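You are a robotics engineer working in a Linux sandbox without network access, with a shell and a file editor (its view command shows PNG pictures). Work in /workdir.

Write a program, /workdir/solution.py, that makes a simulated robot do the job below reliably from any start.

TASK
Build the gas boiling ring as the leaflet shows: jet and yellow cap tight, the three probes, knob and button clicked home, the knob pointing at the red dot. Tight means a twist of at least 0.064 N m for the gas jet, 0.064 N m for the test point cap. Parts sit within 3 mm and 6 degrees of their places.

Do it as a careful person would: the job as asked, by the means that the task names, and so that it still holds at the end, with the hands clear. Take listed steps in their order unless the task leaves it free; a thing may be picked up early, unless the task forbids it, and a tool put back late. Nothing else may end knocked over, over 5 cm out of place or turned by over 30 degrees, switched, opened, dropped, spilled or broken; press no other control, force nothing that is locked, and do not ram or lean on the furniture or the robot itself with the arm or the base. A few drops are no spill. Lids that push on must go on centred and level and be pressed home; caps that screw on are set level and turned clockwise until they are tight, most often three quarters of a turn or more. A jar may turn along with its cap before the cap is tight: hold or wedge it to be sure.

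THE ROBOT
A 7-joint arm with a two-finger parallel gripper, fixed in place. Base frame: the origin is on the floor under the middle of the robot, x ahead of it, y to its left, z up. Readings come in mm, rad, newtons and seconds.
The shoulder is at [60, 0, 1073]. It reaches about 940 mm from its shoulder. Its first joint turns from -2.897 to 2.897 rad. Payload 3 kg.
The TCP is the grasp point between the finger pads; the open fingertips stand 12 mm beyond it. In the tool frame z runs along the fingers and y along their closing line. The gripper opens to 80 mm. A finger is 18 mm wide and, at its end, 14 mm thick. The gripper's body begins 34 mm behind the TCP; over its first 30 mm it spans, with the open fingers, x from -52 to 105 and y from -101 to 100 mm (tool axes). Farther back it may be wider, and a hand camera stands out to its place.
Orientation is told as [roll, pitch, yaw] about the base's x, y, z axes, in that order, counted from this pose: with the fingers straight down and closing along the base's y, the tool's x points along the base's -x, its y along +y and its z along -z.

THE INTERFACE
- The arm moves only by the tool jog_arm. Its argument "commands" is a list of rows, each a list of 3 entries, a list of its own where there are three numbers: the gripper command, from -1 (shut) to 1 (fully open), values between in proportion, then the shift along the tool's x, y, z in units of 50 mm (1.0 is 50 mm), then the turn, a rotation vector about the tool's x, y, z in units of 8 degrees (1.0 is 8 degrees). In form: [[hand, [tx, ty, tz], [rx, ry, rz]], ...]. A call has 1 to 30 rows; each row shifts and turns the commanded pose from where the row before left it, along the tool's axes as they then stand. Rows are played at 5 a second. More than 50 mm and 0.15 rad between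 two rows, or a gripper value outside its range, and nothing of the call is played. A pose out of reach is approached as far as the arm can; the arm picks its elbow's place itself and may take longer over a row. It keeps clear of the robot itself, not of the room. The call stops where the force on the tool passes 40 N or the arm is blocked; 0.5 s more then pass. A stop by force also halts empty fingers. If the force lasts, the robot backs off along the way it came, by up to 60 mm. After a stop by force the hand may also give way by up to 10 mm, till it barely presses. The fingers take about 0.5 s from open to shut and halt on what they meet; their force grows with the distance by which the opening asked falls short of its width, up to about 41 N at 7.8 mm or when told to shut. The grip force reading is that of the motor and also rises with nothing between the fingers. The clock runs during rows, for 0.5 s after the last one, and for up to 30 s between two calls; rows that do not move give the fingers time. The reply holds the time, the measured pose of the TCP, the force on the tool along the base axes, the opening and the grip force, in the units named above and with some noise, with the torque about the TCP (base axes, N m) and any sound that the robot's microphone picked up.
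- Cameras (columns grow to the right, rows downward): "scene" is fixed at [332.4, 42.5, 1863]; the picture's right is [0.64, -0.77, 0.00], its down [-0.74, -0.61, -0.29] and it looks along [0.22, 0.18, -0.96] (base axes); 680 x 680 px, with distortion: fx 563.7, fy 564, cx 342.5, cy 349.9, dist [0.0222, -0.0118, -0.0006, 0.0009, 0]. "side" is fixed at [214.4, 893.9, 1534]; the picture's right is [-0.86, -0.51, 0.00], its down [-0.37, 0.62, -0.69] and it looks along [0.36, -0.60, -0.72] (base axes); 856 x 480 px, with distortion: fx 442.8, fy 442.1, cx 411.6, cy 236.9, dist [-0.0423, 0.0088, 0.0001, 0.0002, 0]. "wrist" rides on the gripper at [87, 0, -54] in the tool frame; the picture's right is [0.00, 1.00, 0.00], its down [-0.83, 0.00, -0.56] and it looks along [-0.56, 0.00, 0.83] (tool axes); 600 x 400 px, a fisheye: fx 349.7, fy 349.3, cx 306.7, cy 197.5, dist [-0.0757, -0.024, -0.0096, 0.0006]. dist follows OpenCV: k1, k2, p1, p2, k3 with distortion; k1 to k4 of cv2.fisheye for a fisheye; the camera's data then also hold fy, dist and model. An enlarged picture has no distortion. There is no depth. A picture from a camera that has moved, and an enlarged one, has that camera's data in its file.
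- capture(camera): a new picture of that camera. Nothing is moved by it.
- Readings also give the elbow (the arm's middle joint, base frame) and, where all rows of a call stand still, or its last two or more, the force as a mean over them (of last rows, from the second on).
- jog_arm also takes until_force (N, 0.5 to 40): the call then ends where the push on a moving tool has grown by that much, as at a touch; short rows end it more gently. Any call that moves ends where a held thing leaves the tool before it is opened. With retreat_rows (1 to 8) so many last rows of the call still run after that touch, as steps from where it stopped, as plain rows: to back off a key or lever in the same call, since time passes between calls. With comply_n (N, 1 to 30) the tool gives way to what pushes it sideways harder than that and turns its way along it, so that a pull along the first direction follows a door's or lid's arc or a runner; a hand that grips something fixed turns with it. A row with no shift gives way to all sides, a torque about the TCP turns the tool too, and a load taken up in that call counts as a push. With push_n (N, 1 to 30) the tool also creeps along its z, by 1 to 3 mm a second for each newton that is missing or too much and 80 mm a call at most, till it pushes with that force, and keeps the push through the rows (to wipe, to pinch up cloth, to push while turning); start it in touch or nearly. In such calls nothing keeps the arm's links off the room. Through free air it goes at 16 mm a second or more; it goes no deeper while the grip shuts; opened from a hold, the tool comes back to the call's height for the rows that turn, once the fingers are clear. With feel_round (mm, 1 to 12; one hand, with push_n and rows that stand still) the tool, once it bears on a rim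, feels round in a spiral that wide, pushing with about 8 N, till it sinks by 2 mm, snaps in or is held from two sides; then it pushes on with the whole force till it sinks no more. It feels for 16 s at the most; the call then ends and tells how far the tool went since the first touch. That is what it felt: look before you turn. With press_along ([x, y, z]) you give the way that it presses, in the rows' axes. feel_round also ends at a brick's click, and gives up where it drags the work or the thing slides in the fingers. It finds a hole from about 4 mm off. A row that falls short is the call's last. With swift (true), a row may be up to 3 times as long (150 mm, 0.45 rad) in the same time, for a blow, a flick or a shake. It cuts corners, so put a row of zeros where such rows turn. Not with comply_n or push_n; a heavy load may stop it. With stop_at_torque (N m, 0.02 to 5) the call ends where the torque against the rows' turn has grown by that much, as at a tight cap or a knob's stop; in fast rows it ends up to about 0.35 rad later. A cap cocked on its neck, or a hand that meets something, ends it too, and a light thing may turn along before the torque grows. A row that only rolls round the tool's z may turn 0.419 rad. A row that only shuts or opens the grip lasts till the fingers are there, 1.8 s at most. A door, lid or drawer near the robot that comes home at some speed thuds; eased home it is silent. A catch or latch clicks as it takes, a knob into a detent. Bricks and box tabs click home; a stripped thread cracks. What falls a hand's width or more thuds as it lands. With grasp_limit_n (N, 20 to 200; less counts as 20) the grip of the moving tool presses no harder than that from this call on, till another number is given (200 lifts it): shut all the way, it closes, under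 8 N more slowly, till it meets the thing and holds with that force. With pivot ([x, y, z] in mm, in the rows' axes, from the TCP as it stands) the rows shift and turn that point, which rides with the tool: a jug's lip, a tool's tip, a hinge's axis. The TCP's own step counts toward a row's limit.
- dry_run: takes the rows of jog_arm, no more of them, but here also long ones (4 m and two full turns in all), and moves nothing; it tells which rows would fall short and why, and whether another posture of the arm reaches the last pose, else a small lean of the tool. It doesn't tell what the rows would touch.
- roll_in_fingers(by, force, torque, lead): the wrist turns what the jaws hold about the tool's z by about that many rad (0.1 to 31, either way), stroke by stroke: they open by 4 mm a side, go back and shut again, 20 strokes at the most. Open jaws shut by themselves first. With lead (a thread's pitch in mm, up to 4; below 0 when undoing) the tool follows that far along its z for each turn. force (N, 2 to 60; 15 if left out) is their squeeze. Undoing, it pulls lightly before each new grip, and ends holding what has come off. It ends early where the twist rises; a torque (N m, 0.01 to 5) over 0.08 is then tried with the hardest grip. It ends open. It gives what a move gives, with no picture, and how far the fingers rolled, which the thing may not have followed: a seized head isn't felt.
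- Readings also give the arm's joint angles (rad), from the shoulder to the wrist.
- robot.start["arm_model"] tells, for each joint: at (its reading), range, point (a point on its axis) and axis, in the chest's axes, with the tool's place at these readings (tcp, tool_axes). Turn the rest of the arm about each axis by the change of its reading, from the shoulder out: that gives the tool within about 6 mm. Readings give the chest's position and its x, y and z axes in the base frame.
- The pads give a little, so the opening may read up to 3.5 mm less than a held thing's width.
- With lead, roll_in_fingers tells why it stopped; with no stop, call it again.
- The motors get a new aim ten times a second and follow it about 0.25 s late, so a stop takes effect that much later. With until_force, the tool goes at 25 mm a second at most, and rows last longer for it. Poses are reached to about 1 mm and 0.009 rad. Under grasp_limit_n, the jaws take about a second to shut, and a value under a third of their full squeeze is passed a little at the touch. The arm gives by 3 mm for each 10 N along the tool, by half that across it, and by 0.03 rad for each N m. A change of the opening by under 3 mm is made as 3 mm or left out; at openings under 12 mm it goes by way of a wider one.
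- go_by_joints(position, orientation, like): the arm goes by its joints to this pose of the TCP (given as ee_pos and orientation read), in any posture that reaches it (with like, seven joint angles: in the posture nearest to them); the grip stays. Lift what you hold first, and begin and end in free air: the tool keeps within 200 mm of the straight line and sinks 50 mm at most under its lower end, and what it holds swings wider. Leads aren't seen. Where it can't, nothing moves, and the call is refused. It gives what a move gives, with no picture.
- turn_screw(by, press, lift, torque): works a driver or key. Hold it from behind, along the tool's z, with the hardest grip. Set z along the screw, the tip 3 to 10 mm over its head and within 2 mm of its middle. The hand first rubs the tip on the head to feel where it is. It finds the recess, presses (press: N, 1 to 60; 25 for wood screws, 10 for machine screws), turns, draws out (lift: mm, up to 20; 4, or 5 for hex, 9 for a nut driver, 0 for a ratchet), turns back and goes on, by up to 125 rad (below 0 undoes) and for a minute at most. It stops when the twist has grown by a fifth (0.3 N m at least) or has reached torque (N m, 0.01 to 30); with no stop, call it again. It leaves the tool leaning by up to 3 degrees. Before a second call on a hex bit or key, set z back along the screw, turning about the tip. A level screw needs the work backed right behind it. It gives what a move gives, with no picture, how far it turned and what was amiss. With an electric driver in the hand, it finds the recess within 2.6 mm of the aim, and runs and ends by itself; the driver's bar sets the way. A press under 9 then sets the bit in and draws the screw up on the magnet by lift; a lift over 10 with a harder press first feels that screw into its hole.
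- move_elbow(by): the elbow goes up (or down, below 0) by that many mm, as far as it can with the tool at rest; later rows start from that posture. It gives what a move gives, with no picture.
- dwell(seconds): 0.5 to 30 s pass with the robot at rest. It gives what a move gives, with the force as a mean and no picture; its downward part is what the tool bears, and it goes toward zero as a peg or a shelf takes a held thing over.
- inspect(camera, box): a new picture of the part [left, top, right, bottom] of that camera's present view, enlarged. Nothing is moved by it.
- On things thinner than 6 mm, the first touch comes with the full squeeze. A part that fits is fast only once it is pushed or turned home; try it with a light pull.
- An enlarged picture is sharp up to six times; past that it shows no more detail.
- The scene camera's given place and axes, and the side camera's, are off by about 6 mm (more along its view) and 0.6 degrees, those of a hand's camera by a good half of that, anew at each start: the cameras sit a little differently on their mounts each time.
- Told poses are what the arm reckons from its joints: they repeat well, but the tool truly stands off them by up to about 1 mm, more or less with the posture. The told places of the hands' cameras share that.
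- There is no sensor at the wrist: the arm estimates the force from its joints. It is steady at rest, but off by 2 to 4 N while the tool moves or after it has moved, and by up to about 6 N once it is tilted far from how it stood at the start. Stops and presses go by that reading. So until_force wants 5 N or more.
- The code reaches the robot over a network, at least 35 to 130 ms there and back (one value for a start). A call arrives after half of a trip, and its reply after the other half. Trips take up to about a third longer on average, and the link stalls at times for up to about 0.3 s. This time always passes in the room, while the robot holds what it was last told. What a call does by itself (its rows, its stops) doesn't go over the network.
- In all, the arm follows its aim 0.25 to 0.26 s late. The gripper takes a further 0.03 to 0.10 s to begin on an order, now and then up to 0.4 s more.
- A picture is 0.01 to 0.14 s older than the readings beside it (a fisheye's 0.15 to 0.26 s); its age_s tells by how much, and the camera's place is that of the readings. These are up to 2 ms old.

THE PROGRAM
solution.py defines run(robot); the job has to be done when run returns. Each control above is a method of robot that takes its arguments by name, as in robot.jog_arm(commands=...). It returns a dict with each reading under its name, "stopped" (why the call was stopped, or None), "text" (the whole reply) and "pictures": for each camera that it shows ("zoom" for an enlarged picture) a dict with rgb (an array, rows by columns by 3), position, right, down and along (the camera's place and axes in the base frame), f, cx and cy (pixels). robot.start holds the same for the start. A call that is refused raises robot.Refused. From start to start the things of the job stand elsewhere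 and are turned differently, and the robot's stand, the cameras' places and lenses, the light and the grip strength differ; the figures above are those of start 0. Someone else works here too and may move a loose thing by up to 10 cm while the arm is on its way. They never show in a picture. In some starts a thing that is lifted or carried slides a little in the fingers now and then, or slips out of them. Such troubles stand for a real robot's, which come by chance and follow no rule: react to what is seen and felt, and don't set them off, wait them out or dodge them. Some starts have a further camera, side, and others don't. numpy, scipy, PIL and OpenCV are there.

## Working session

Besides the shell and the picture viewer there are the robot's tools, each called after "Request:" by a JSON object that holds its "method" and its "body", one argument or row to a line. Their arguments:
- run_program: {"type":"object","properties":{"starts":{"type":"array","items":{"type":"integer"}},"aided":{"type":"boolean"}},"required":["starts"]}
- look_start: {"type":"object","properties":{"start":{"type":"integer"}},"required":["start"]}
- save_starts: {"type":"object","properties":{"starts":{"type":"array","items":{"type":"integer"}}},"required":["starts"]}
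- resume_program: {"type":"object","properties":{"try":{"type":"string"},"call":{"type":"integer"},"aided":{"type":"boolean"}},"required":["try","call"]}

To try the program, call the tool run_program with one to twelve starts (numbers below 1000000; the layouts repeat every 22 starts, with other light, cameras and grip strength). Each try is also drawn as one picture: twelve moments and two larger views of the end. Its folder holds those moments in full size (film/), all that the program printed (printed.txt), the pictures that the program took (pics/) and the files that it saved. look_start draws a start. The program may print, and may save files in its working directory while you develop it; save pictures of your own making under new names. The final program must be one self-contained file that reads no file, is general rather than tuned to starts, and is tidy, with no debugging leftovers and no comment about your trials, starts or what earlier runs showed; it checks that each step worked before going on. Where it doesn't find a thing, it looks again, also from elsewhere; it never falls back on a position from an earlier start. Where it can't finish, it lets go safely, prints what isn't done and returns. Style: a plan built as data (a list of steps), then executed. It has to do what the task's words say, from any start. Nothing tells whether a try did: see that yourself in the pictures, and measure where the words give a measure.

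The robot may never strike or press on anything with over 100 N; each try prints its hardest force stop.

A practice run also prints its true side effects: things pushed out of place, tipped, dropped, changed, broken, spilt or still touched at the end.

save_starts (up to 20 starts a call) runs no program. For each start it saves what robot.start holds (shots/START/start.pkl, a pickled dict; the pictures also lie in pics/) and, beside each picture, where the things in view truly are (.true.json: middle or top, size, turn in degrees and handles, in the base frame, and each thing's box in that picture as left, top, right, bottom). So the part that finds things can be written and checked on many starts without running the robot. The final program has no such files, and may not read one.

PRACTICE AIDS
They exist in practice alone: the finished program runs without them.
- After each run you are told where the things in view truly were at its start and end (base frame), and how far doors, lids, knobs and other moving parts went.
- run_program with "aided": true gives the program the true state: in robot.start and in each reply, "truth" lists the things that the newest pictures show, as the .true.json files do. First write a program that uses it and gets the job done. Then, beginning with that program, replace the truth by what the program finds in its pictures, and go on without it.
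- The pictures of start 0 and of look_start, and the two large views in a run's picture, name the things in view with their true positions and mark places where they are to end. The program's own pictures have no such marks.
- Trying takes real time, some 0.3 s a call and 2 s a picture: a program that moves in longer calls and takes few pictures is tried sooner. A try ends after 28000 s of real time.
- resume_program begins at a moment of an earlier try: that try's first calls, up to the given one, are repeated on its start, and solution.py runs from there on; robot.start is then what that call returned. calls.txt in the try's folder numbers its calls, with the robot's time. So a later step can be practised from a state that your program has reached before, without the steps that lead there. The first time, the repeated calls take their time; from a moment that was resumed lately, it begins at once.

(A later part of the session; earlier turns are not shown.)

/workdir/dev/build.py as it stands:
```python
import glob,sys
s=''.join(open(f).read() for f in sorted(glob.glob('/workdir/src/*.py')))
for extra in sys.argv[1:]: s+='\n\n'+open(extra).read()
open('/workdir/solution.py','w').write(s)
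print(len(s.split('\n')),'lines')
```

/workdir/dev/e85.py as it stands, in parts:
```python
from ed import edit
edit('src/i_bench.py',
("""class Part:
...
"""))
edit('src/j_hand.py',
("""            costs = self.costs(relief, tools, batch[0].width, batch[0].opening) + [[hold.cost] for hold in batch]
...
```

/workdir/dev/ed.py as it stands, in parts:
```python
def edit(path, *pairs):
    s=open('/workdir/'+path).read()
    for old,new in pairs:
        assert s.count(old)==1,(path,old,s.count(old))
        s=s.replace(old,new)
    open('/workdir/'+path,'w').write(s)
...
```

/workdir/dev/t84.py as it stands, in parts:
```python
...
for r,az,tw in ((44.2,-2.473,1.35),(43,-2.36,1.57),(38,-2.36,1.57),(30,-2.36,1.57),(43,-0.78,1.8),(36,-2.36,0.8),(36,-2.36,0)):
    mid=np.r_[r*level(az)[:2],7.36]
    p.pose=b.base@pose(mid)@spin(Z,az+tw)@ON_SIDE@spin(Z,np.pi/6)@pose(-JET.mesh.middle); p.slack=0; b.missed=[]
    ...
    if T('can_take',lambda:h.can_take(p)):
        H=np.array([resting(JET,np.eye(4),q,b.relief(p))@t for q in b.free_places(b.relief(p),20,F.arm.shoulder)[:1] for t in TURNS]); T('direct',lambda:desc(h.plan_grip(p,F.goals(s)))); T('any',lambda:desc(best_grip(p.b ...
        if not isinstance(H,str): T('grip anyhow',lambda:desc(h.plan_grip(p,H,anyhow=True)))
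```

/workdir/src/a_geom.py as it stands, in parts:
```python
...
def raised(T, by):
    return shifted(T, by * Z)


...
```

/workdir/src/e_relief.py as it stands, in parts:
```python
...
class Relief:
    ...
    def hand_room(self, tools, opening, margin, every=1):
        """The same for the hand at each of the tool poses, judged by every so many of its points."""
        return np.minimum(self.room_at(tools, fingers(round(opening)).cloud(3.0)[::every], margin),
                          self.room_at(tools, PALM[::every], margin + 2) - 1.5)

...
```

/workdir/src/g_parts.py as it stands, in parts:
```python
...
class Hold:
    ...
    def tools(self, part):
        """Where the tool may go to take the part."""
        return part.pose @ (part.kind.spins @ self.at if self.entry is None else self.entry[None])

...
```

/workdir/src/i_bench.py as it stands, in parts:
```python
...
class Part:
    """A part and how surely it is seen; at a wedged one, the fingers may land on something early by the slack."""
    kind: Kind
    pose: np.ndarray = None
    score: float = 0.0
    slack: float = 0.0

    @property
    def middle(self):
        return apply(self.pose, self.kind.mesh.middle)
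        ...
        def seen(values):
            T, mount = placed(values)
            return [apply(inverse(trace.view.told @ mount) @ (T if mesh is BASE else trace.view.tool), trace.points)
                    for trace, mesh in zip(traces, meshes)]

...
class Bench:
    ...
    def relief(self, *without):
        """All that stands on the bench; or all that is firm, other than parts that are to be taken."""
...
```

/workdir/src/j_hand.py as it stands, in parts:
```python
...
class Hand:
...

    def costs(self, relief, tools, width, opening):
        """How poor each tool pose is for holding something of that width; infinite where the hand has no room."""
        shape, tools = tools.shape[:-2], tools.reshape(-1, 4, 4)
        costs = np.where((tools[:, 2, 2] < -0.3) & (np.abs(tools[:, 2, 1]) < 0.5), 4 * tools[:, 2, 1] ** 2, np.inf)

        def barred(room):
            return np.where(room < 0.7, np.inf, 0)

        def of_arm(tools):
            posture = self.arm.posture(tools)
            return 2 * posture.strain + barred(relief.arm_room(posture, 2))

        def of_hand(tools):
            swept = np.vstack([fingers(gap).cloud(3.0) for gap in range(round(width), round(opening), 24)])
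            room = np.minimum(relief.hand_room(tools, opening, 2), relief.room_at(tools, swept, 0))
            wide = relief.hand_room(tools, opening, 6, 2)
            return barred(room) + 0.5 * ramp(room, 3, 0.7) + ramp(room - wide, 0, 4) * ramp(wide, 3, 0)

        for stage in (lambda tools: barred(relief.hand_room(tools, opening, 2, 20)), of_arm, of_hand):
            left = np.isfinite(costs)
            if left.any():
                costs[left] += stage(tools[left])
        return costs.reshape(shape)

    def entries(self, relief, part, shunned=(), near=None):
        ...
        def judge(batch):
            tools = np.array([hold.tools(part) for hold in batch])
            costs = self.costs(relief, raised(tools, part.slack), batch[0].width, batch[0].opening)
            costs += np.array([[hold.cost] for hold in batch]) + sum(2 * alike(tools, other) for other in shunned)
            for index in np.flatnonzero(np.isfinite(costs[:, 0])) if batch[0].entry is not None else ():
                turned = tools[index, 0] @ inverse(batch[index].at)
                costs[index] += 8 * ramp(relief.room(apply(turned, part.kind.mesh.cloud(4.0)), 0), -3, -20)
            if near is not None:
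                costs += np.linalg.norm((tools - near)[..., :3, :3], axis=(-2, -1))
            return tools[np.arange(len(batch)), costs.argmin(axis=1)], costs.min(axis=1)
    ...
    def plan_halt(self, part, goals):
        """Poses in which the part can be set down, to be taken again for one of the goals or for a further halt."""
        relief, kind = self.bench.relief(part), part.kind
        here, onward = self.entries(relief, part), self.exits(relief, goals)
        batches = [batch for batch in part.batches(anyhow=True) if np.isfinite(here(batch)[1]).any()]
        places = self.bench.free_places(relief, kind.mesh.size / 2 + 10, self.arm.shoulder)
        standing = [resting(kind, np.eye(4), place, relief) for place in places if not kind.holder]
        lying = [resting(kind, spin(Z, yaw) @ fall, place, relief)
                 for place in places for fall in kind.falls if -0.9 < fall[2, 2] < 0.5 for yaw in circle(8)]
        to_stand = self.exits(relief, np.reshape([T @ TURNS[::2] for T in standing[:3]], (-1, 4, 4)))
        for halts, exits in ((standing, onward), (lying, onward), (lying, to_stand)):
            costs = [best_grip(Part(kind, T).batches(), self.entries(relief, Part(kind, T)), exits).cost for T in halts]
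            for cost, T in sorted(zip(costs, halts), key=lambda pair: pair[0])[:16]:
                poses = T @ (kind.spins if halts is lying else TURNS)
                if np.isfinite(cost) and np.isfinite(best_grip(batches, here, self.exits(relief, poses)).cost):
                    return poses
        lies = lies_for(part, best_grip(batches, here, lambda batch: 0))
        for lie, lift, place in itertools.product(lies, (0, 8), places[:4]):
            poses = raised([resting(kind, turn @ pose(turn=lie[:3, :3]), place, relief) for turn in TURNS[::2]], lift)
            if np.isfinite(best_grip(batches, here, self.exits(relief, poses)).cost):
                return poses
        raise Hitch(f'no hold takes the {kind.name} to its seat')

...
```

```bash
cd /workdir; cp -r src dev/src_069; sed -n 1,86p src/e_relief.py; cat > dev/e86.py <<'E'
from ed import edit
edit('src/j_hand.py',
("    def costs(self, relief, tools, width, opening):","    def costs(self, relief, tools, width, opening, margin=2):"),
("np.minimum(relief.hand_room(tools, opening, 2), relief","np.minimum(relief.hand_room(tools, opening, margin), relief"),
("barred(relief.hand_room(tools, opening, 2, 20))","barred(relief.hand_room(tools, opening, margin, 20))"),
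("""            costs = self.costs(relief, raised(tools, part.slack), batch[0].width, batch[0].opening)
""","""            margin = 0 if part.slack else 2
            costs = self.costs(relief, raised(tools, part.slack), batch[0].width, batch[0].opening, margin)
            costs += 10 * part.slack * (1 + tools[..., 2, 2])
"""))
E
PYTHONPATH=dev python dev/e86.py; python dev/build.py; sed -i "s/T('direct',lambda:desc(h.plan_grip(p,F.goals(s)))); //; /grip anyhow/d; s/^    if not T('can_take'.*/    p.slack=4.5/; /T('room'/d; s/mid=np.r_\[r\*level(az)\[:2\],7.36\]/mid=np.r_[r*level(az)[:2],7.9]/" dev/t84.py; PYTHONPATH=dev:$PYTHONPATH timeout 200 python dev/t84.py
```

```text
# ---------------------------------------------------------------- the bench as a height map

class Relief:
    """The height of whatever stands on the bench, on a grid round the robot."""

    CELL, COUNT, CORNER = 2.0, 1200, -1200.0

    def __init__(self, floor):
        self.floor, self.heights = floor, np.full((self.COUNT, self.COUNT), floor, np.float32)
        self.soft, self._swollen = np.zeros_like(self.heights, bool), {}

    def copy(self, firm=False):
        """The same heights, or those that are left where loose folds of cloth give way."""
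        other = Relief(self.floor)
        other.heights[:] = np.where(self.soft & firm, np.minimum(self.heights, self.floor + CLOTH_CORE), self.heights)
        return other

    def cells(self, points):
        index = np.clip(np.rint((points[..., :2] - self.CORNER) / self.CELL), 0, self.COUNT - 1).astype(int)
        return index[..., 0], index[..., 1]

    def add(self, mesh, T):
        points = apply(T, mesh.cloud(1.3))
        np.maximum.at(self.heights, self.cells(points), points[:, 2].astype(np.float32))
        self._swollen = {}

    def swollen(self, margin):
        if margin not in self._swollen:
            size = 2 * round(margin / self.CELL) + 1
            shape = cv2.getStructuringElement(cv2.MORPH_ELLIPSE if size < 20 else cv2.MORPH_RECT, (size, size))
            self._swollen[margin] = cv2.dilate(self.heights, shape)
        return self._swollen[margin]

    def under(self, points, margin=2):
        """The greatest height within the margin of each point."""
        return self.swollen(margin)[self.cells(np.asarray(points))]

    def support(self, point):
        """The height of the flat on which a thing at that point would lie."""
        return float(np.median(self.heights[self.cells(point + 14 * np.array([level(a) for a in circle(9)]))]))

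    def around(self, point, radius):
        """Some cells within the radius of the point."""
        return self.cells(point + radius * np.array([level(a) * share for a in circle(16) for share in (0.5, 1)]))

    def is_flat(self, point, radius):
        return np.ptp(self.heights[self.around(point, radius)]) < 0.5

    def lowest(self, point, radius):
        """The least height at which something could lie within the radius of the point."""
        cells = self.around(point, radius)
        return self.floor if self.soft[cells].any() else float(self.heights[cells].min())

    def bears(self, points, middle):
        """Whether a thing made up of the points touches the heights on all sides of its middle."""
        feet = points[points[:, 2] < self.under(points, 4) + 3] - middle
        return all(np.any(feet @ level(way) > -3) for way in circle(8))

    def buries(self, points):
        """The share of the points that lie deep in something firm."""
        return np.mean((points[:, 2] < self.under(points, 0) - 20) & ~self.soft[self.cells(points)])

    def room(self, points, margin):
        """How far each set of points could sink before it meets something within the margin."""
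        return np.min(points[..., 2] - self.under(points, margin), axis=-1)

    def room_at(self, poses, points, margin):
        """The same for one set of points at each of the poses."""
        groups = np.array_split(poses, len(poses) * len(points) // 100000 + 1)
        return np.concatenate([self.room(apply(group, points), margin) for group in groups])

    def hand_room(self, tools, opening, margin, every=1):
        """The same for the hand at each of the tool poses, judged by every so many of its points."""
        return np.minimum(self.room_at(tools, fingers(round(opening)).cloud(3.0)[::every], margin),
                          self.room_at(tools, PALM[::every], margin + 2) - 1.5)

    def arm_room(self, posture, margin):
        """The same for the wrist and the forearm."""
        return self.room((posture.joints[:, :, None] + JOINT).reshape(len(posture.joints), -1, 3), margin + 10) - 8

    def screens(self, eyes, point):
        """Whether something stands between each eye and the point."""
        way = unit(eyes - point)[:, None] * np.arange(14, 200, 3)[:, None]
        return self.room(point + way, 2) < 0
2465 lines
44.2 -2.473 1.35 0.5387840678321378
   can_take 1.3s True
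   any 0.3s (np.float64(22.4), (np.float32(20.0), 14, array([-32.6, -33. ,  17.1]), array([-0., -0., -1.]), array([ 0.95,  0.32, -0.  ])))
43 -2.36 1.57 0.5387840678322506
   can_take 1.3s True
   any 0.8s (np.float64(25.6), (np.float32(20.0), 14, array([-35.8, -26.1,  18.1]), array([-0.23,  0.11, -0.97]), array([-0.44, -0.9 ,  0.  ])))
38 -2.36 1.57 0.5387840678322506
   can_take 0.3s True
   any 0.7s (np.float64(26.0), (np.float32(24.0), 14, array([-28.3, -26.1,  17.1]), array([-0., -0., -1.]), array([-1.  , -0.06,  0.  ])))
30 -2.36 1.57 0.5387840678322506
   can_take 0.2s True
   any 0.6s (np.float64(26.3), (np.float32(24.0), 14, array([-22.3, -25.7,  17.1]), array([-0., -0., -1.]), array([-1.  , -0.06,  0.  ])))
43 -0.78 1.8 0.5387840678322515
   can_take 1.2s True
   any 0.6s (np.float64(24.1), (np.float32(20.0), 14, array([ 27. , -36.3,  18.1]), array([-0.12, -0.23, -0.97]), array([-0.9 ,  0.44,  0.  ])))
36 -2.36 0.8 0.5387840678323652
   can_take 1.3s True
   any 0.2s (np.float64(22.0), (np.float32(20.0), 14, array([-25.4, -27.3,  17.1]), array([-0., -0., -1.]), array([ 1.  ,  0.06, -0.  ])))
36 -2.36 0 0.5387840678322506
   can_take 1.5s True
   any 0.7s (np.float64(26.0), (np.float32(24.0), 14, array([-24. , -26.6,  17.1]), array([-0., -0., -1.]), array([-1.  , -0.06,  0.  ])))
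```

```bash
cd /workdir; sed -i 's/> 420/> 330/' dev/x85.py; python dev/build.py dev/trace.py dev/x85.py
```

```text
2595 lines
```

Request:
{"method": "resume_program", "body": {
  "try": "065_start124",
  "call": 46
}}

```text
start 124: the program ran to its end; ended at 420 s after 83 calls; force stops 0; side effects: none; picture: runs/070_start124/film.png
truly, at the start (base frame, mm): gas boiling ring middle [610.0, 244.0, 788.0], turned -86.0 degrees; spill ring middle [664.0, 553.0, 757.0], turned -123.0 degrees; burner body middle [452.0, 662.0, 770.0], turned 93.0 degrees; flame ring middle [433.0, 566.0, 756.0], turned 153.0 degrees; burner cap middle [459.0, 456.0, 756.0], turned 82.0 degrees; pan rest middle [688.0, 40.0, 787.0], turned -4.0 degrees; pan rest middle [684.0, -20.0, 787.0], turned -4.0 degrees; pan rest middle [680.0, -80.0, 787.0], turned -4.0 degrees; pan rest middle [676.0, -140.0, 787.0], turned -4.0 degrees; knob bezel middle [423.0, -20.0, 749.0], turned 82.0 degrees; gas jet middle [634.0, -248.0, 747.0], turned 27.0 degrees; igniter middle [586.0, -14.0, 774.0], turned -94.0 degrees; thermocouple middle [582.0, -69.0, 776.0], turned -94.0 degrees; pilot burner middle [589.0, 41.0, 773.0], turned -94.0 degrees; gas knob middle [502.0, -10.0, 762.0], turned -103.0 degrees; spark button middle [526.0, -91.0, 756.0], turned -94.0 degrees
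truly, at the end (base frame, mm): gas boiling ring middle [611.0, 243.0, 788.0], turned -86.0 degrees; spill ring middle [664.0, 553.0, 757.0], turned -123.0 degrees; burner body middle [452.0, 662.0, 770.0], turned 93.0 degrees; flame ring middle [433.0, 566.0, 756.0], turned 153.0 degrees; burner cap middle [459.0, 456.0, 756.0], turned 82.0 degrees; pan rest middle [688.0, 40.0, 787.0], turned -4.0 degrees; pan rest middle [684.0, -20.0, 787.0], turned -4.0 degrees; pan rest middle [680.0, -80.0, 787.0], turned -4.0 degrees; pan rest middle [676.0, -140.0, 787.0], turned -4.0 degrees; knob bezel middle [423.0, -20.0, 749.0], turned 82.0 degrees; gas jet middle [604.0, 269.0, 817.0], turned 76.0 degrees; igniter middle [586.0, -14.0, 774.0], turned -94.0 degrees; thermocouple middle [582.0, -69.0, 776.0], turned -94.0 degrees; pilot burner middle [589.0, 41.0, 773.0], turned -94.0 degrees; gas knob middle [502.0, -10.0, 762.0], turned -103.0 degrees; spark button middle [526.0, -91.0, 756.0], turned -94.0 degrees
gas jet: the fingers shut on 0.0 mm, not on the gas jet
gas jet: the fingers shut on 0.0 mm, not on the gas jet
gas jet: the fingers shut on 0.0 mm, not on the gas jet
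```

```bash
cd /workdir; cut -c1-230 runs/070_start124/trace.txt
```

```text
[1] MEMORY 141
[4] find_base [691.9 155.  804. ] 0.07
[5] MEMORY 217
[6] find_base [623.8 242.9 810.1] 0.45
[7] MEMORY 254
[8] find_base [623.6 242.4 810.1] 0.44
[16] calibrate [625.7 243.8 811.7] [-0.9  1.1  2.5] [-3.5  0.9  1.2] 0.42
[16] [array([ 520.2, -246.2,  749. ]), array([541.9, 237. , 811.7]), array([ 572.9, -151.7,  749. ]), array([ 453.3, -161.3,  749. ]), array([608.9, 152.1, 811.8]), array([ 624.9, -237.9,  749. ])]
[18]   refine gas jet True 0.63 at [595.6 276.1 819.7] tilt 91
[18]   plan none
[18]   NEIGHBOUR of gas jet is None None
[19] MEMORY 300
[20]   refine gas jet True 0.60 at [595.6 276.2 819.7] tilt 91
[20]   plan none
[20]   HALT [608.9 152.1 811.8] [0. 0. 1.]
[20]   plan cost 35.9 at [-10.5   1.7  15.4] hold lean 57 tool x [ 0.6  0.6 -0.6] z [-0.4 -0.4 -0.8]
[21] MEMORY 325
[24]   refine gas jet True 0.33 at [595.6 276.1 819.7] tilt 91
[24]   plan cost 37.1 at [-10.5  -3.4  13.8] hold lean 61 tool x [ 0.8  0.  -0.6] z [-0.6  0.  -0.8]
[25] MEMORY 355
[27]   refine gas jet True 0.42 at [595.7 276.2 819.7] tilt 90
[27]   plan cost 36.1 at [-10.5  -3.4  13.8] hold lean 61 tool x [ 0.8  0.  -0.6] z [-0.6  0.  -0.8]
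[28] MEMORY 408
[32]     jog_arm {'until_force': 7.0} [600.8, 275.7, 833.2] F [-2.1, -1.2, 2.4] w 38.4 ['stopped in row 4: touch']
[32]   lower 3.1 [-0.1  0.5] F [-2.1, -1.2, 2.4]
[33] HITCH the fingers shut on 0.0 mm, not on the gas jet
[35]   RECOVERED False
[35]   REVIEWED ['gas jet', 'test point cap', 'igniter']
[37]   refine gas jet True 0.58 at [593.8 274.4 819.7] tilt 90
[37]   plan none
[37]   HALT [608.9 152.1 811.8] [0. 0. 1.]
[37]   plan cost 36.6 at [-10.5  -2.2  15.3] hold lean 57 tool x [-0.8 -0.2  0.6] z [-0.6 -0.1 -0.8]
[40]   refine gas jet True 0.71 at [593.8 274.4 819.8] tilt 90
[40]   plan cost 41.2 at [-10.9   0.8  15.5] hold lean 54 tool x [-0.2 -0.8  0.6] z [-0.4 -0.5 -0.8]
[43]   refine gas jet True 0.65 at [593.8 274.8 819.9] tilt 90
[43]   plan cost 34.1 at [-10.4   1.1  15.8] hold lean 65 tool x [ 0.6  0.6 -0.4] z [-0.3 -0.3 -0.9]
[46]   refine gas jet True 0.57 at [595.  275.7 819.7] tilt 90
[46]   plan cost 43.7 at [-10.6   2.6  14.7] hold lean 50 tool x [-0.4 -0.6  0.7] z [-0.4 -0.6 -0.7]
[47] MEMORY 460
[49]   refine gas jet True 0.72 at [593.8 274.8 819.8] tilt 91
[50] MEMORY 490
[54]   lower 0.4 [0.2 0.4] F [-1.6, 1.2, 1.0]
[55] HITCH the fingers shut on 0.0 mm, not on the gas jet
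[57]   RECOVERED False
[57]   REVIEWED ['gas jet', 'test point cap', 'igniter']
[59]   refine gas jet True 0.60 at [587.4 260.8 818.2] tilt 90
[59]   plan none
[59]   HALT [608.9 162.1 820.3] [-0. -1.  0.]
[59]   plan cost 27.2 at [-10.6   0.3   7.1] hold lean 105 tool x [ 0.7 -0.7 -0. ] z [-0.2 -0.2 -1. ]
[63]   refine gas jet True 0.60 at [588.1 260.1 819.7] tilt 90
[63]   plan cost 17.3 at [-10.   0.  12.] hold lean 65 tool x [0.7 0.6 0.4] z [ 0.3  0.3 -0.9]
[67]   refine gas jet True 0.69 at [587.3 260.3 819.7] tilt 90
[67]   plan cost 17.7 at [-10.   0.  12.] hold lean 60 tool x [0.7 0.6 0.5] z [ 0.4  0.3 -0.9]
[73]     jog_arm {'until_force': 7.0} [584.5, 258.6, 830.1] F [1.3, 0.4, 1.5] w 31.9 ['stopped in row 4: touch']
[73]   lower 0.4 [-1.3 -0.4] F [1.3, 0.4, 1.5]
[74] HITCH the fingers shut on 0.0 mm, not on the gas jet
[76]   RECOVERED False
[76]   REVIEWED ['gas jet', 'test point cap', 'igniter']
[77]     jog_arm {} [585.8, 256.8, 910.0] F [1.2, -0.1, 0.2] w 9.9 ['out of reach, approached as far as the arm can: row 12 (row 12: joint 2, 7 at its end (1 is at the shoulder); short by 3.0 mm and 0.052 rad)']
[78]     move_elbow {} [585.4, 257.0, 909.9] F [0.9, 0.7, 0.1] w 9.9 []
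[79]     jog_arm {} [584.7, 258.7, 910.3] F [1.0, -0.1, -1.3] w 9.9 ['out of reach, approached as far as the arm can: row 1 (row 1: joint 2, 7 at its end (1 is at the shoulder); short by 6.0 mm and 0.105 rad)']
[80]   refine gas jet True 0.64 at [604.5 268.5 819.7] tilt 90
[80]   plan none
[80]   HALT [608.9 152.1 811.8] [0. 0. 1.]
[80]   plan cost 29.3 at [-10.4   1.5  15.7] hold lean 65 tool x [-0.9 -0.  -0.4] z [ 0.4  0.  -0.9]
[81] ENOUGH
```

```bash
cd /workdir; cat > dev/e87.py <<'E'
from ed import edit
edit('src/j_hand.py',
("        for halts, exits in ((standing, onward), (lying, onward), (lying, to_stand)):\n","        for halts, exits in (([] if part.slack and lying else standing, onward), (lying, onward), (lying, to_stand)):\n"))
E
PYTHONPATH=dev python dev/e87.py; python dev/build.py dev/trace.py dev/x85.py
```

```text
2595 lines
```

Request:
{"method": "resume_program", "body": {
  "try": "065_start124",
  "call": 46
}}

```text
start 124: the program ran to its end; ended at 405 s after 78 calls; force stops 0; side effects: none; picture: runs/071_start124/film.png
truly, at the start (base frame, mm): gas boiling ring middle [610.0, 244.0, 788.0], turned -86.0 degrees; spill ring middle [664.0, 553.0, 757.0], turned -123.0 degrees; burner body middle [452.0, 662.0, 770.0], turned 93.0 degrees; flame ring middle [433.0, 566.0, 756.0], turned 153.0 degrees; burner cap middle [459.0, 456.0, 756.0], turned 82.0 degrees; pan rest middle [688.0, 40.0, 787.0], turned -4.0 degrees; pan rest middle [684.0, -20.0, 787.0], turned -4.0 degrees; pan rest middle [680.0, -80.0, 787.0], turned -4.0 degrees; pan rest middle [676.0, -140.0, 787.0], turned -4.0 degrees; knob bezel middle [423.0, -20.0, 749.0], turned 82.0 degrees; gas jet middle [634.0, -248.0, 747.0],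 turned 27.0 degrees; igniter middle [586.0, -14.0, 774.0], turned -94.0 degrees; thermocouple middle [582.0, -69.0, 776.0], turned -94.0 degrees; pilot burner middle [589.0, 41.0, 773.0], turned -94.0 degrees; gas knob middle [502.0, -10.0, 762.0], turned -103.0 degrees; spark button middle [526.0, -91.0, 756.0], turned -94.0 degrees
truly, at the end (base frame, mm): gas boiling ring middle [610.0, 244.0, 788.0], turned -86.0 degrees; spill ring middle [664.0, 553.0, 757.0], turned -123.0 degrees; burner body middle [452.0, 662.0, 770.0], turned 93.0 degrees; flame ring middle [433.0, 566.0, 756.0], turned 153.0 degrees; burner cap middle [459.0, 456.0, 756.0], turned 82.0 degrees; pan rest middle [688.0, 40.0, 787.0], turned -4.0 degrees; pan rest middle [684.0, -20.0, 787.0], turned -4.0 degrees; pan rest middle [680.0, -80.0, 787.0], turned -4.0 degrees; pan rest middle [676.0, -140.0, 787.0], turned -4.0 degrees; knob bezel middle [423.0, -20.0, 749.0], turned 82.0 degrees; gas jet middle [625.0, 245.0, 832.0], turned 65.0 degrees; igniter middle [586.0, -14.0, 774.0], turned -94.0 degrees; thermocouple middle [582.0, -69.0, 776.0], turned -94.0 degrees; pilot burner middle [589.0, 41.0, 773.0], turned -94.0 degrees; gas knob middle [502.0, -10.0, 762.0], turned -103.0 degrees; spark button middle [526.0, -91.0, 756.0], turned -94.0 degrees
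```

```bash
cd /workdir; cut -c1-230 runs/071_start124/trace.txt
```

```text
[1] MEMORY 141
[4] find_base [692.3 155.7 802.8] 0.07
[5] MEMORY 217
[6] find_base [623.8 242.7 809.8] 0.45
[7] MEMORY 237
[8] find_base [623.6 242.2 810.1] 0.45
[17] calibrate [625.5 243.8 811. ] [-0.7  1.2  2.9] [-2.5  0.8  1.2] 0.42
[17] [array([ 520. , -246.2,  748.3]), array([541.7, 237.1, 811.1]), array([ 607.3, -209.1,  748.3]), array([ 453. , -161.3,  748.3]), array([608.6, 152.1, 811.1]), array([403. , 466.8, 748.3])]
[19]   refine gas jet True 0.63 at [595.7 276.2 820.3] tilt 92
[19]   plan none
[19]   NEIGHBOUR of gas jet is None None
[20] MEMORY 301
[21]   refine gas jet True 0.61 at [595.7 276.3 819.1] tilt 91
[21]   plan none
[21]   HALT [608.6 162.1 819.6] [-0. -1.  0.]
[21]   plan cost 15.5 at [-10.    0.    4.5] hold lean 65 tool x [-0.8 -0.5  0.4] z [-0.4 -0.2 -0.9]
[22] MEMORY 326
[24]   refine gas jet True 0.65 at [595.6 276.5 819.6] tilt 90
[24]   plan cost 15.1 at [-10.    0.    4.5] hold lean 65 tool x [-0.8 -0.5  0.4] z [-0.4 -0.2 -0.9]
[25] MEMORY 351
[29]   lower -0.2 [0.1 0. ] F [0.2, -0.1, 1.1]
[30]   grasp 13.6/16 gap 16 skew 0.0 [-0.4  0.9 14.8]
[38]   lower 2.0 [0.3 0.2] F [2.7, -0.3, 5.8]
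[42]   refine gas jet True 0.59 at [605.2 150.5 819.1] tilt 90
[42]   plan cost 5.6 at [-7.  0. 15.] hold lean 30 tool x [0.  0.5 0.9] z [ 0.   0.9 -0.5]
[45]   refine gas jet True 0.66 at [604.9 149.1 819.1] tilt 90
[45]   plan cost 5.9 at [-7.   0.  16.5] hold lean 30 tool x [0.  0.5 0.9] z [ 0.   0.9 -0.5]
[50]   lower 0.7 [0.3 1. ] F [2.5, 0.9, 2.3]
[51]   grasp 15.8/16 gap 16 skew 0.0 [ 1.  -0.2 17.3]
[55]   gauge [ 0.5 -0.4  2. ] [ 0.6  0.  -0.3] 0.48 0.48 n30 at [626.2 244.9 865.2] tilt 1
[55]      base 0.44 [ 0.1 -0.6  0.2]
[60]   lower 0.5 [ 0.5 -0.6] F [0.5, 1.6, 0.4]
[61]   gauge [-0.1 -0.   0.1] [-0.  0.  0.] 0.46 0.48 n30 at [626.  242.7 847.5] tilt 0
[61]      base 0.42 [-0.1 -0.2  0.1]
[64]     jog_arm {'until_force': 7.0} [626.2, 234.9, 844.0] F [-0.1, 0.5, 0.9] w 15.5 ['stopped in row 6: touch']
[64]   lower 5.2 [0.5 0.4] F [-0.1, 0.5, 0.9]
[64]   offered [-0.4  0.5  3.2]
[69]      base 0.52 [-0.1  0.4  0.3]
[74]   lower 0.3 [-0.7  0.4] F [2.0, 0.3, -0.6]
[75]     roll_in_fingers {} [625.2, 244.7, 837.9] F [1.9, 0.8, -0.4] w 25.4 ['stopped: the twist at the wrist rose to the torque asked for']
[76]     roll_in_fingers {} [625.3, 244.8, 837.8] F [0.6, 1.0, -0.7] w 24.5 ['stopped: the twist at the wrist rose to the torque asked for']
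[76] ENOUGH
```

```bash
cd /workdir; cat > dev/e88.py <<'E'
from ed import edit
edit('src/j_hand.py',
("        for halts, exits in (([] if part.slack and lying else standing, onward), (lying, onward), (lying, to_stand)):\n",
"""        stand_first = [] if part.slack and lying else standing
        for halts, exits in ((stand_first, onward), (lying, onward), (lying, to_stand)):
"""))
edit('src/i_bench.py',
('''    """A part and how surely it is seen; at a wedged one, the fingers may land on something early by the slack."""''',
 '''    """A part and how surely it is seen.

    One that lies wedged gets some slack: the fingers feel their way down to it, and may come to rest so much early."""'''))
E
PYTHONPATH=dev python dev/e88.py; python dev/build.py; awk 'length>120' solution.py; diff dev/solution_065.py solution.py; python -c "import ast;ast.parse(open('solution.py').read())"; cp solution.py dev/solution_072.py; cp -r src dev/src_072
```

```text
2468 lines
1234a1235,1237
>     """A part and how surely it is seen.
> 
>     One that lies wedged gets some slack: the fingers feel their way down to it, and may come to rest so much early."""
1237a1241
>     slack: float = 0.0
1698c1702
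<     def costs(self, relief, tools, width, opening):
---
>     def costs(self, relief, tools, width, opening, margin=2):
1712c1716
<             room = np.minimum(relief.hand_room(tools, opening, 2), relief.room_at(tools, swept, 0))
---
>             room = np.minimum(relief.hand_room(tools, opening, margin), relief.room_at(tools, swept, 0))
1716c1720
<         for stage in (lambda tools: barred(relief.hand_room(tools, opening, 2, 20)), of_arm, of_hand):
---
>         for stage in (lambda tools: barred(relief.hand_room(tools, opening, margin, 20)), of_arm, of_hand):
1727,1728c1731,1734
<             costs = self.costs(relief, tools, batch[0].width, batch[0].opening) + [[hold.cost] for hold in batch]
<             costs += sum(2 * alike(tools, other) for other in shunned)
---
>             margin = 0 if part.slack else 2
>             costs = self.costs(relief, raised(tools, part.slack), batch[0].width, batch[0].opening, margin)
>             costs += 10 * part.slack * (1 + tools[..., 2, 2])
>             costs += np.array([[hold.cost] for hold in batch]) + sum(2 * alike(tools, other) for other in shunned)
1796c1802,1803
<         for halts, exits in ((standing, onward), (lying, onward), (lying, to_stand)):
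---
>         stand_first = [] if part.slack and lying else standing
>         for halts, exits in ((stand_first, onward), (lying, onward), (lying, to_stand)):
2135c2142
<         if gap > 3:
---
>         if gap > max(part.slack, 3):
2234a2242,2244
>         part.slack = 4.5
>         if hand.can_take(part, *near):
>             return None
```

Request:
{"method": "run_program", "body": {
  "starts": [129,130,131,132,133]
}}

```text
start 129: the program ran to its end; ended at 1241 s after 592 calls; force stops 0; side effects: none; picture: runs/072_start129/film.png
truly, at the start (base frame, mm): gas boiling ring middle [641.0, 227.0, 788.0], turned 87.0 degrees; spill ring middle [696.0, 518.0, 757.0], turned -97.0 degrees; burner body middle [543.0, 678.0, 767.0], turned -5.0 degrees; flame ring middle [499.0, 529.0, 757.0], turned 123.0 degrees; burner cap middle [502.0, 413.0, 756.0], turned -27.0 degrees; pan rest middle [738.0, 18.0, 787.0], turned 1.0 degrees; pan rest middle [739.0, -42.0, 787.0], turned 1.0 degrees; pan rest middle [741.0, -102.0, 787.0], turned 1.0 degrees; pan rest middle [742.0, -162.0, 787.0], turned 1.0 degrees; knob bezel middle [473.0, 15.0, 749.0], turned -134.0 degrees; gas jet middle [756.0, -248.0, 747.0], turned 17.0 degrees; igniter middle [641.0, -44.0, 774.0], turned -89.0 degrees; thermocouple middle [642.0, -99.0, 776.0], turned -89.0 degrees; pilot burner middle [640.0, 10.0, 773.0], turned -89.0 degrees; gas knob middle [524.0, -94.0, 762.0], turned -168.0 degrees; spark button middle [588.0, -126.0, 756.0], turned -89.0 degrees
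truly, at the end (base frame, mm): gas boiling ring middle [641.0, 227.0, 788.0], turned 87.0 degrees; spill ring middle [626.0, 227.0, 819.0], turned -165.0 degrees; burner body middle [626.0, 227.0, 832.0], turned -98.0 degrees; flame ring middle [626.0, 227.0, 856.0], turned 27.0 degrees; burner cap middle [626.0, 227.0, 868.0], turned -51.0 degrees; pan rest middle [574.0, 285.0, 849.0], turned 132.0 degrees; pan rest middle [569.0, 176.0, 849.0], turned -138.0 degrees; pan rest middle [678.0, 170.0, 849.0], turned -48.0 degrees; pan rest middle [684.0, 280.0, 849.0], turned 42.0 degrees; knob bezel middle [763.0, 220.0, 814.0], turned 65.0 degrees; gas jet middle [626.0, 228.0, 832.0], turned 11.0 degrees; igniter middle [624.0, 184.0, 837.0], turned 155.0 degrees; thermocouple middle [670.0, 225.0, 838.0], turned 176.0 degrees; pilot burner middle [628.0, 272.0, 835.0], turned 17.0 degrees; gas knob middle [763.0, 221.0, 833.0], turned 86.0 degrees; spark button middle [767.0, 300.0, 822.0], turned 175.0 degrees
pan rest 2: the arm was stopped: stopped in row 5: the held thing left the tool; the commanded pose is now the measured one
pan rest 3: the arm was stopped: stopped in row 4: the held thing left the tool; the commanded pose is now the measured one
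knob bezel: the arm was stopped: stopped in row 25: the held thing left the tool; the commanded pose is now the measured one
The boiling ring is built.

start 130: the program ran to its end; ended at 1297 s after 571 calls; force stops 0; side effects: none; picture: runs/072_start130/film.png
truly, at the start (base frame, mm): gas boiling ring middle [587.0, 221.0, 788.0], turned -87.0 degrees; spill ring middle [633.0, 491.0, 757.0], turned 13.0 degrees; burner body middle [438.0, 598.0, 770.0], turned -171.0 degrees; flame ring middle [437.0, 506.0, 757.0], turned 9.0 degrees; burner cap middle [419.0, 421.0, 753.0], turned -46.0 degrees; pan rest middle [689.0, 25.0, 787.0], turned 0.0 degrees; pan rest middle [688.0, -35.0, 787.0], turned 0.0 degrees; pan rest middle [688.0, -95.0, 787.0], turned 0.0 degrees; pan rest middle [688.0, -155.0, 787.0], turned 0.0 degrees; knob bezel middle [432.0, -228.0, 744.0], turned -148.0 degrees; gas jet middle [621.0, -222.0, 747.0], turned -98.0 degrees; igniter middle [590.0, -35.0, 774.0], turned -90.0 degrees; thermocouple middle [590.0, -90.0, 776.0], turned -90.0 degrees; pilot burner middle [590.0, 20.0, 773.0], turned -90.0 degrees; gas knob middle [426.0, -100.0, 759.0], turned -54.0 degrees; spark button middle [535.0, -115.0, 756.0], turned -90.0 degrees
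truly, at the end (base frame, mm): gas boiling ring middle [587.0, 221.0, 788.0], turned -87.0 degrees; spill ring middle [602.0, 223.0, 819.0], turned -83.0 degrees; burner body middle [603.0, 222.0, 832.0], turned 109.0 degrees; flame ring middle [603.0, 223.0, 856.0], turned -29.0 degrees; burner cap middle [602.0, 223.0, 868.0], turned -144.0 degrees; pan rest middle [660.0, 171.0, 849.0], turned -42.0 degrees; pan rest middle [653.0, 280.0, 849.0], turned 48.0 degrees; pan rest middle [544.0, 274.0, 849.0], turned 138.0 degrees; pan rest middle [550.0, 164.0, 849.0], turned -132.0 degrees; knob bezel middle [465.0, 214.0, 814.0], turned -65.0 degrees; gas jet middle [602.0, 222.0, 832.0], turned -27.0 degrees; igniter middle [600.0, 266.0, 837.0], turned -171.0 degrees; thermocouple middle [558.0, 220.0, 838.0], turned -30.0 degrees; pilot burner middle [605.0, 178.0, 835.0], turned 9.0 degrees; gas knob middle [465.0, 214.0, 833.0], turned -87.0 degrees; spark button middle [470.0, 134.0, 822.0], turned -53.0 degrees
gas jet: the arm was stopped: stopped in row 4: the held thing left the tool; the commanded pose is now the measured one
The boiling ring is built.

start 131: the program ran to its end; ended at 1236 s after 562 calls; force stops 0; side effects: none; picture: runs/072_start131/film.png
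truly, at the start (base frame, mm): gas boiling ring middle [566.0, 250.0, 788.0], turned -94.0 degrees; spill ring middle [587.0, 557.0, 757.0], turned -93.0 degrees; burner body middle [363.0, 598.0, 766.0], turned 115.0 degrees; flame ring middle [436.0, 566.0, 757.0], turned -93.0 degrees; burner cap middle [390.0, 476.0, 756.0], turned -5.0 degrees; pan rest middle [654.0, 33.0, 787.0], turned -4.0 degrees; pan rest middle [649.0, -27.0, 787.0], turned -4.0 degrees; pan rest middle [645.0, -86.0, 787.0], turned -4.0 degrees; pan rest middle [641.0, -146.0, 787.0], turned -4.0 degrees; knob bezel middle [378.0, -236.0, 744.0], turned 78.0 degrees; gas jet middle [478.0, -216.0, 747.0], turned 150.0 degrees; igniter middle [551.0, -19.0, 774.0], turned -94.0 degrees; thermocouple middle [547.0, -74.0, 776.0], turned -94.0 degrees; pilot burner middle [555.0, 35.0, 773.0], turned -94.0 degrees; gas knob middle [407.0, -72.0, 762.0], turned -169.0 degrees; spark button middle [491.0, -95.0, 756.0], turned -94.0 degrees
truly, at the end (base frame, mm): gas boiling ring middle [566.0, 249.0, 788.0], turned -94.0 degrees; spill ring middle [582.0, 249.0, 819.0], turned -98.0 degrees; burner body middle [581.0, 249.0, 832.0], turned -20.0 degrees; flame ring middle [581.0, 249.0, 856.0], turned -155.0 degrees; burner cap middle [581.0, 248.0, 868.0], turned -144.0 degrees; pan rest middle [631.0, 189.0, 849.0], turned -49.0 degrees; pan rest middle [640.0, 299.0, 849.0], turned 41.0 degrees; pan rest middle [531.0, 307.0, 849.0], turned 131.0 degrees; pan rest middle [522.0, 198.0, 849.0], turned -139.0 degrees; knob bezel middle [444.0, 259.0, 814.0], turned 112.0 degrees; gas jet middle [581.0, 248.0, 832.0], turned -81.0 degrees; igniter middle [584.0, 292.0, 837.0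], turned 172.0 degrees; thermocouple middle [537.0, 252.0, 838.0], turned -20.0 degrees; pilot burner middle [578.0, 204.0, 835.0], turned 35.0 degrees; gas knob middle [444.0, 259.0, 833.0], turned -95.0 degrees; spark button middle [438.0, 179.0, 822.0], turned 17.0 degrees
The boiling ring is built.

start 132: the program ran to its end; ended at 1262 s after 552 calls; force stops 0; side effects: none; picture: runs/072_start132/film.png
truly, at the start (base frame, mm): gas boiling ring middle [679.0, 239.0, 788.0], turned -96.0 degrees; spill ring middle [699.0, 573.0, 757.0], turned -87.0 degrees; burner body middle [473.0, 680.0, 767.0], turned -10.0 degrees; flame ring middle [546.0, 584.0, 757.0], turned -156.0 degrees; burner cap middle [505.0, 467.0, 756.0], turned 43.0 degrees; pan rest middle [749.0, 45.0, 787.0], turned 2.0 degrees; pan rest middle [751.0, -15.0, 787.0], turned 2.0 degrees; pan rest middle [753.0, -75.0, 787.0], turned 2.0 degrees; pan rest middle [754.0, -135.0, 787.0], turned 2.0 degrees; knob bezel middle [587.0, -238.0, 744.0], turned -38.0 degrees; gas jet middle [687.0, -148.0, 755.0], turned 91.0 degrees; igniter middle [653.0, -17.0, 774.0], turned -88.0 degrees; thermocouple middle [654.0, -72.0, 776.0], turned -88.0 degrees; pilot burner middle [651.0, 38.0, 773.0], turned -88.0 degrees; gas knob middle [509.0, -42.0, 762.0], turned 125.0 degrees; spark button middle [600.0, -99.0, 756.0], turned -88.0 degrees
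truly, at the end (base frame, mm): gas boiling ring middle [679.0, 238.0, 788.0], turned -96.0 degrees; spill ring middle [694.0, 237.0, 819.0], turned 28.0 degrees; burner body middle [694.0, 236.0, 832.0], turned -176.0 degrees; flame ring middle [693.0, 236.0, 856.0], turned -161.0 degrees; burner cap middle [694.0, 236.0, 868.0], turned -14.0 degrees; pan rest middle [743.0, 177.0, 849.0], turned -51.0 degrees; pan rest middle [753.0, 286.0, 849.0], turned 39.0 degrees; pan rest middle [644.0, 297.0, 849.0], turned 129.0 degrees; pan rest middle [634.0, 188.0, 849.0], turned -141.0 degrees; knob bezel middle [557.0, 250.0, 814.0], turned -19.0 degrees; gas jet middle [694.0, 237.0, 832.0], turned -170.0 degrees; igniter middle [698.0, 281.0, 837.0], turned 173.0 degrees; thermocouple middle [650.0, 241.0, 838.0], turned -54.0 degrees; pilot burner middle [689.0, 193.0, 835.0], turned 17.0 degrees; gas knob middle [557.0, 250.0, 833.0], turned -95.0 degrees; spark button middle [550.0, 171.0, 822.0], turned 156.0 degrees
The boiling ring is built.

start 133: the program ran to its end; ended at 1218 s after 587 calls; force stops 0; side effects: none; picture: runs/072_start133/film.png
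truly, at the start (base frame, mm): gas boiling ring middle [526.0, 307.0, 788.0], turned -85.0 degrees; spill ring middle [597.0, 595.0, 757.0], turned -90.0 degrees; burner body middle [365.0, 634.0, 762.0], turned -164.0 degrees; flame ring middle [445.0, 595.0, 757.0], turned -90.0 degrees; burner cap middle [408.0, 501.0, 756.0], turned 6.0 degrees; pan rest middle [633.0, 68.0, 787.0], turned 0.0 degrees; pan rest middle [632.0, 8.0, 787.0], turned 0.0 degrees; pan rest middle [632.0, -52.0, 787.0], turned 0.0 degrees; pan rest middle [632.0, -112.0, 787.0], turned 0.0 degrees; knob bezel middle [442.0, 37.0, 752.0], turned 56.0 degrees; gas jet middle [575.0, -195.0, 747.0], turned -24.0 degrees; igniter middle [534.0, 9.0, 774.0], turned -90.0 degrees; thermocouple middle [534.0, -46.0, 776.0], turned -90.0 degrees; pilot burner middle [534.0, 64.0, 773.0], turned -90.0 degrees; gas knob middle [375.0, -46.0, 760.0], turned 108.0 degrees; spark button middle [479.0, -71.0, 756.0], turned -90.0 degrees
truly, at the end (base frame, mm): gas boiling ring middle [525.0, 307.0, 788.0], turned -85.0 degrees; spill ring middle [539.0, 308.0, 819.0], turned 160.0 degrees; burner body middle [540.0, 307.0, 832.0], turned -130.0 degrees; flame ring middle [539.0, 307.0, 856.0], turned -96.0 degrees; burner cap middle [539.0, 308.0, 868.0], turned -14.0 degrees; pan rest middle [599.0, 258.0, 849.0], turned -40.0 degrees; pan rest middle [589.0, 368.0, 849.0], turned 50.0 degrees; pan rest middle [480.0, 358.0, 849.0], turned 140.0 degrees; pan rest middle [490.0, 248.0, 849.0], turned -130.0 degrees; knob bezel middle [403.0, 295.0, 814.0], turned 42.0 degrees; gas jet middle [540.0, 308.0, 832.0], turned 105.0 degrees; igniter middle [536.0, 352.0, 837.0], turned -180.0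 degrees; thermocouple middle [496.0, 304.0, 838.0], turned 165.0 degrees; pilot burner middle [544.0, 264.0, 835.0], turned 11.0 degrees; gas knob middle [404.0, 295.0, 833.0], turned -84.0 degrees; spark button middle [411.0, 215.0, 822.0], turned -140.0 degrees
thermocouple: the arm was stopped: stopped in row 4: the held thing left the tool; the commanded pose is now the measured one
pan rest 2: the arm was stopped: stopped in row 4: the held thing left the tool; the commanded pose is now the measured one
pan rest 3: the arm was stopped: stopped in row 4: the held thing left the tool; the commanded pose is now the measured one
The boiling ring is built.
```

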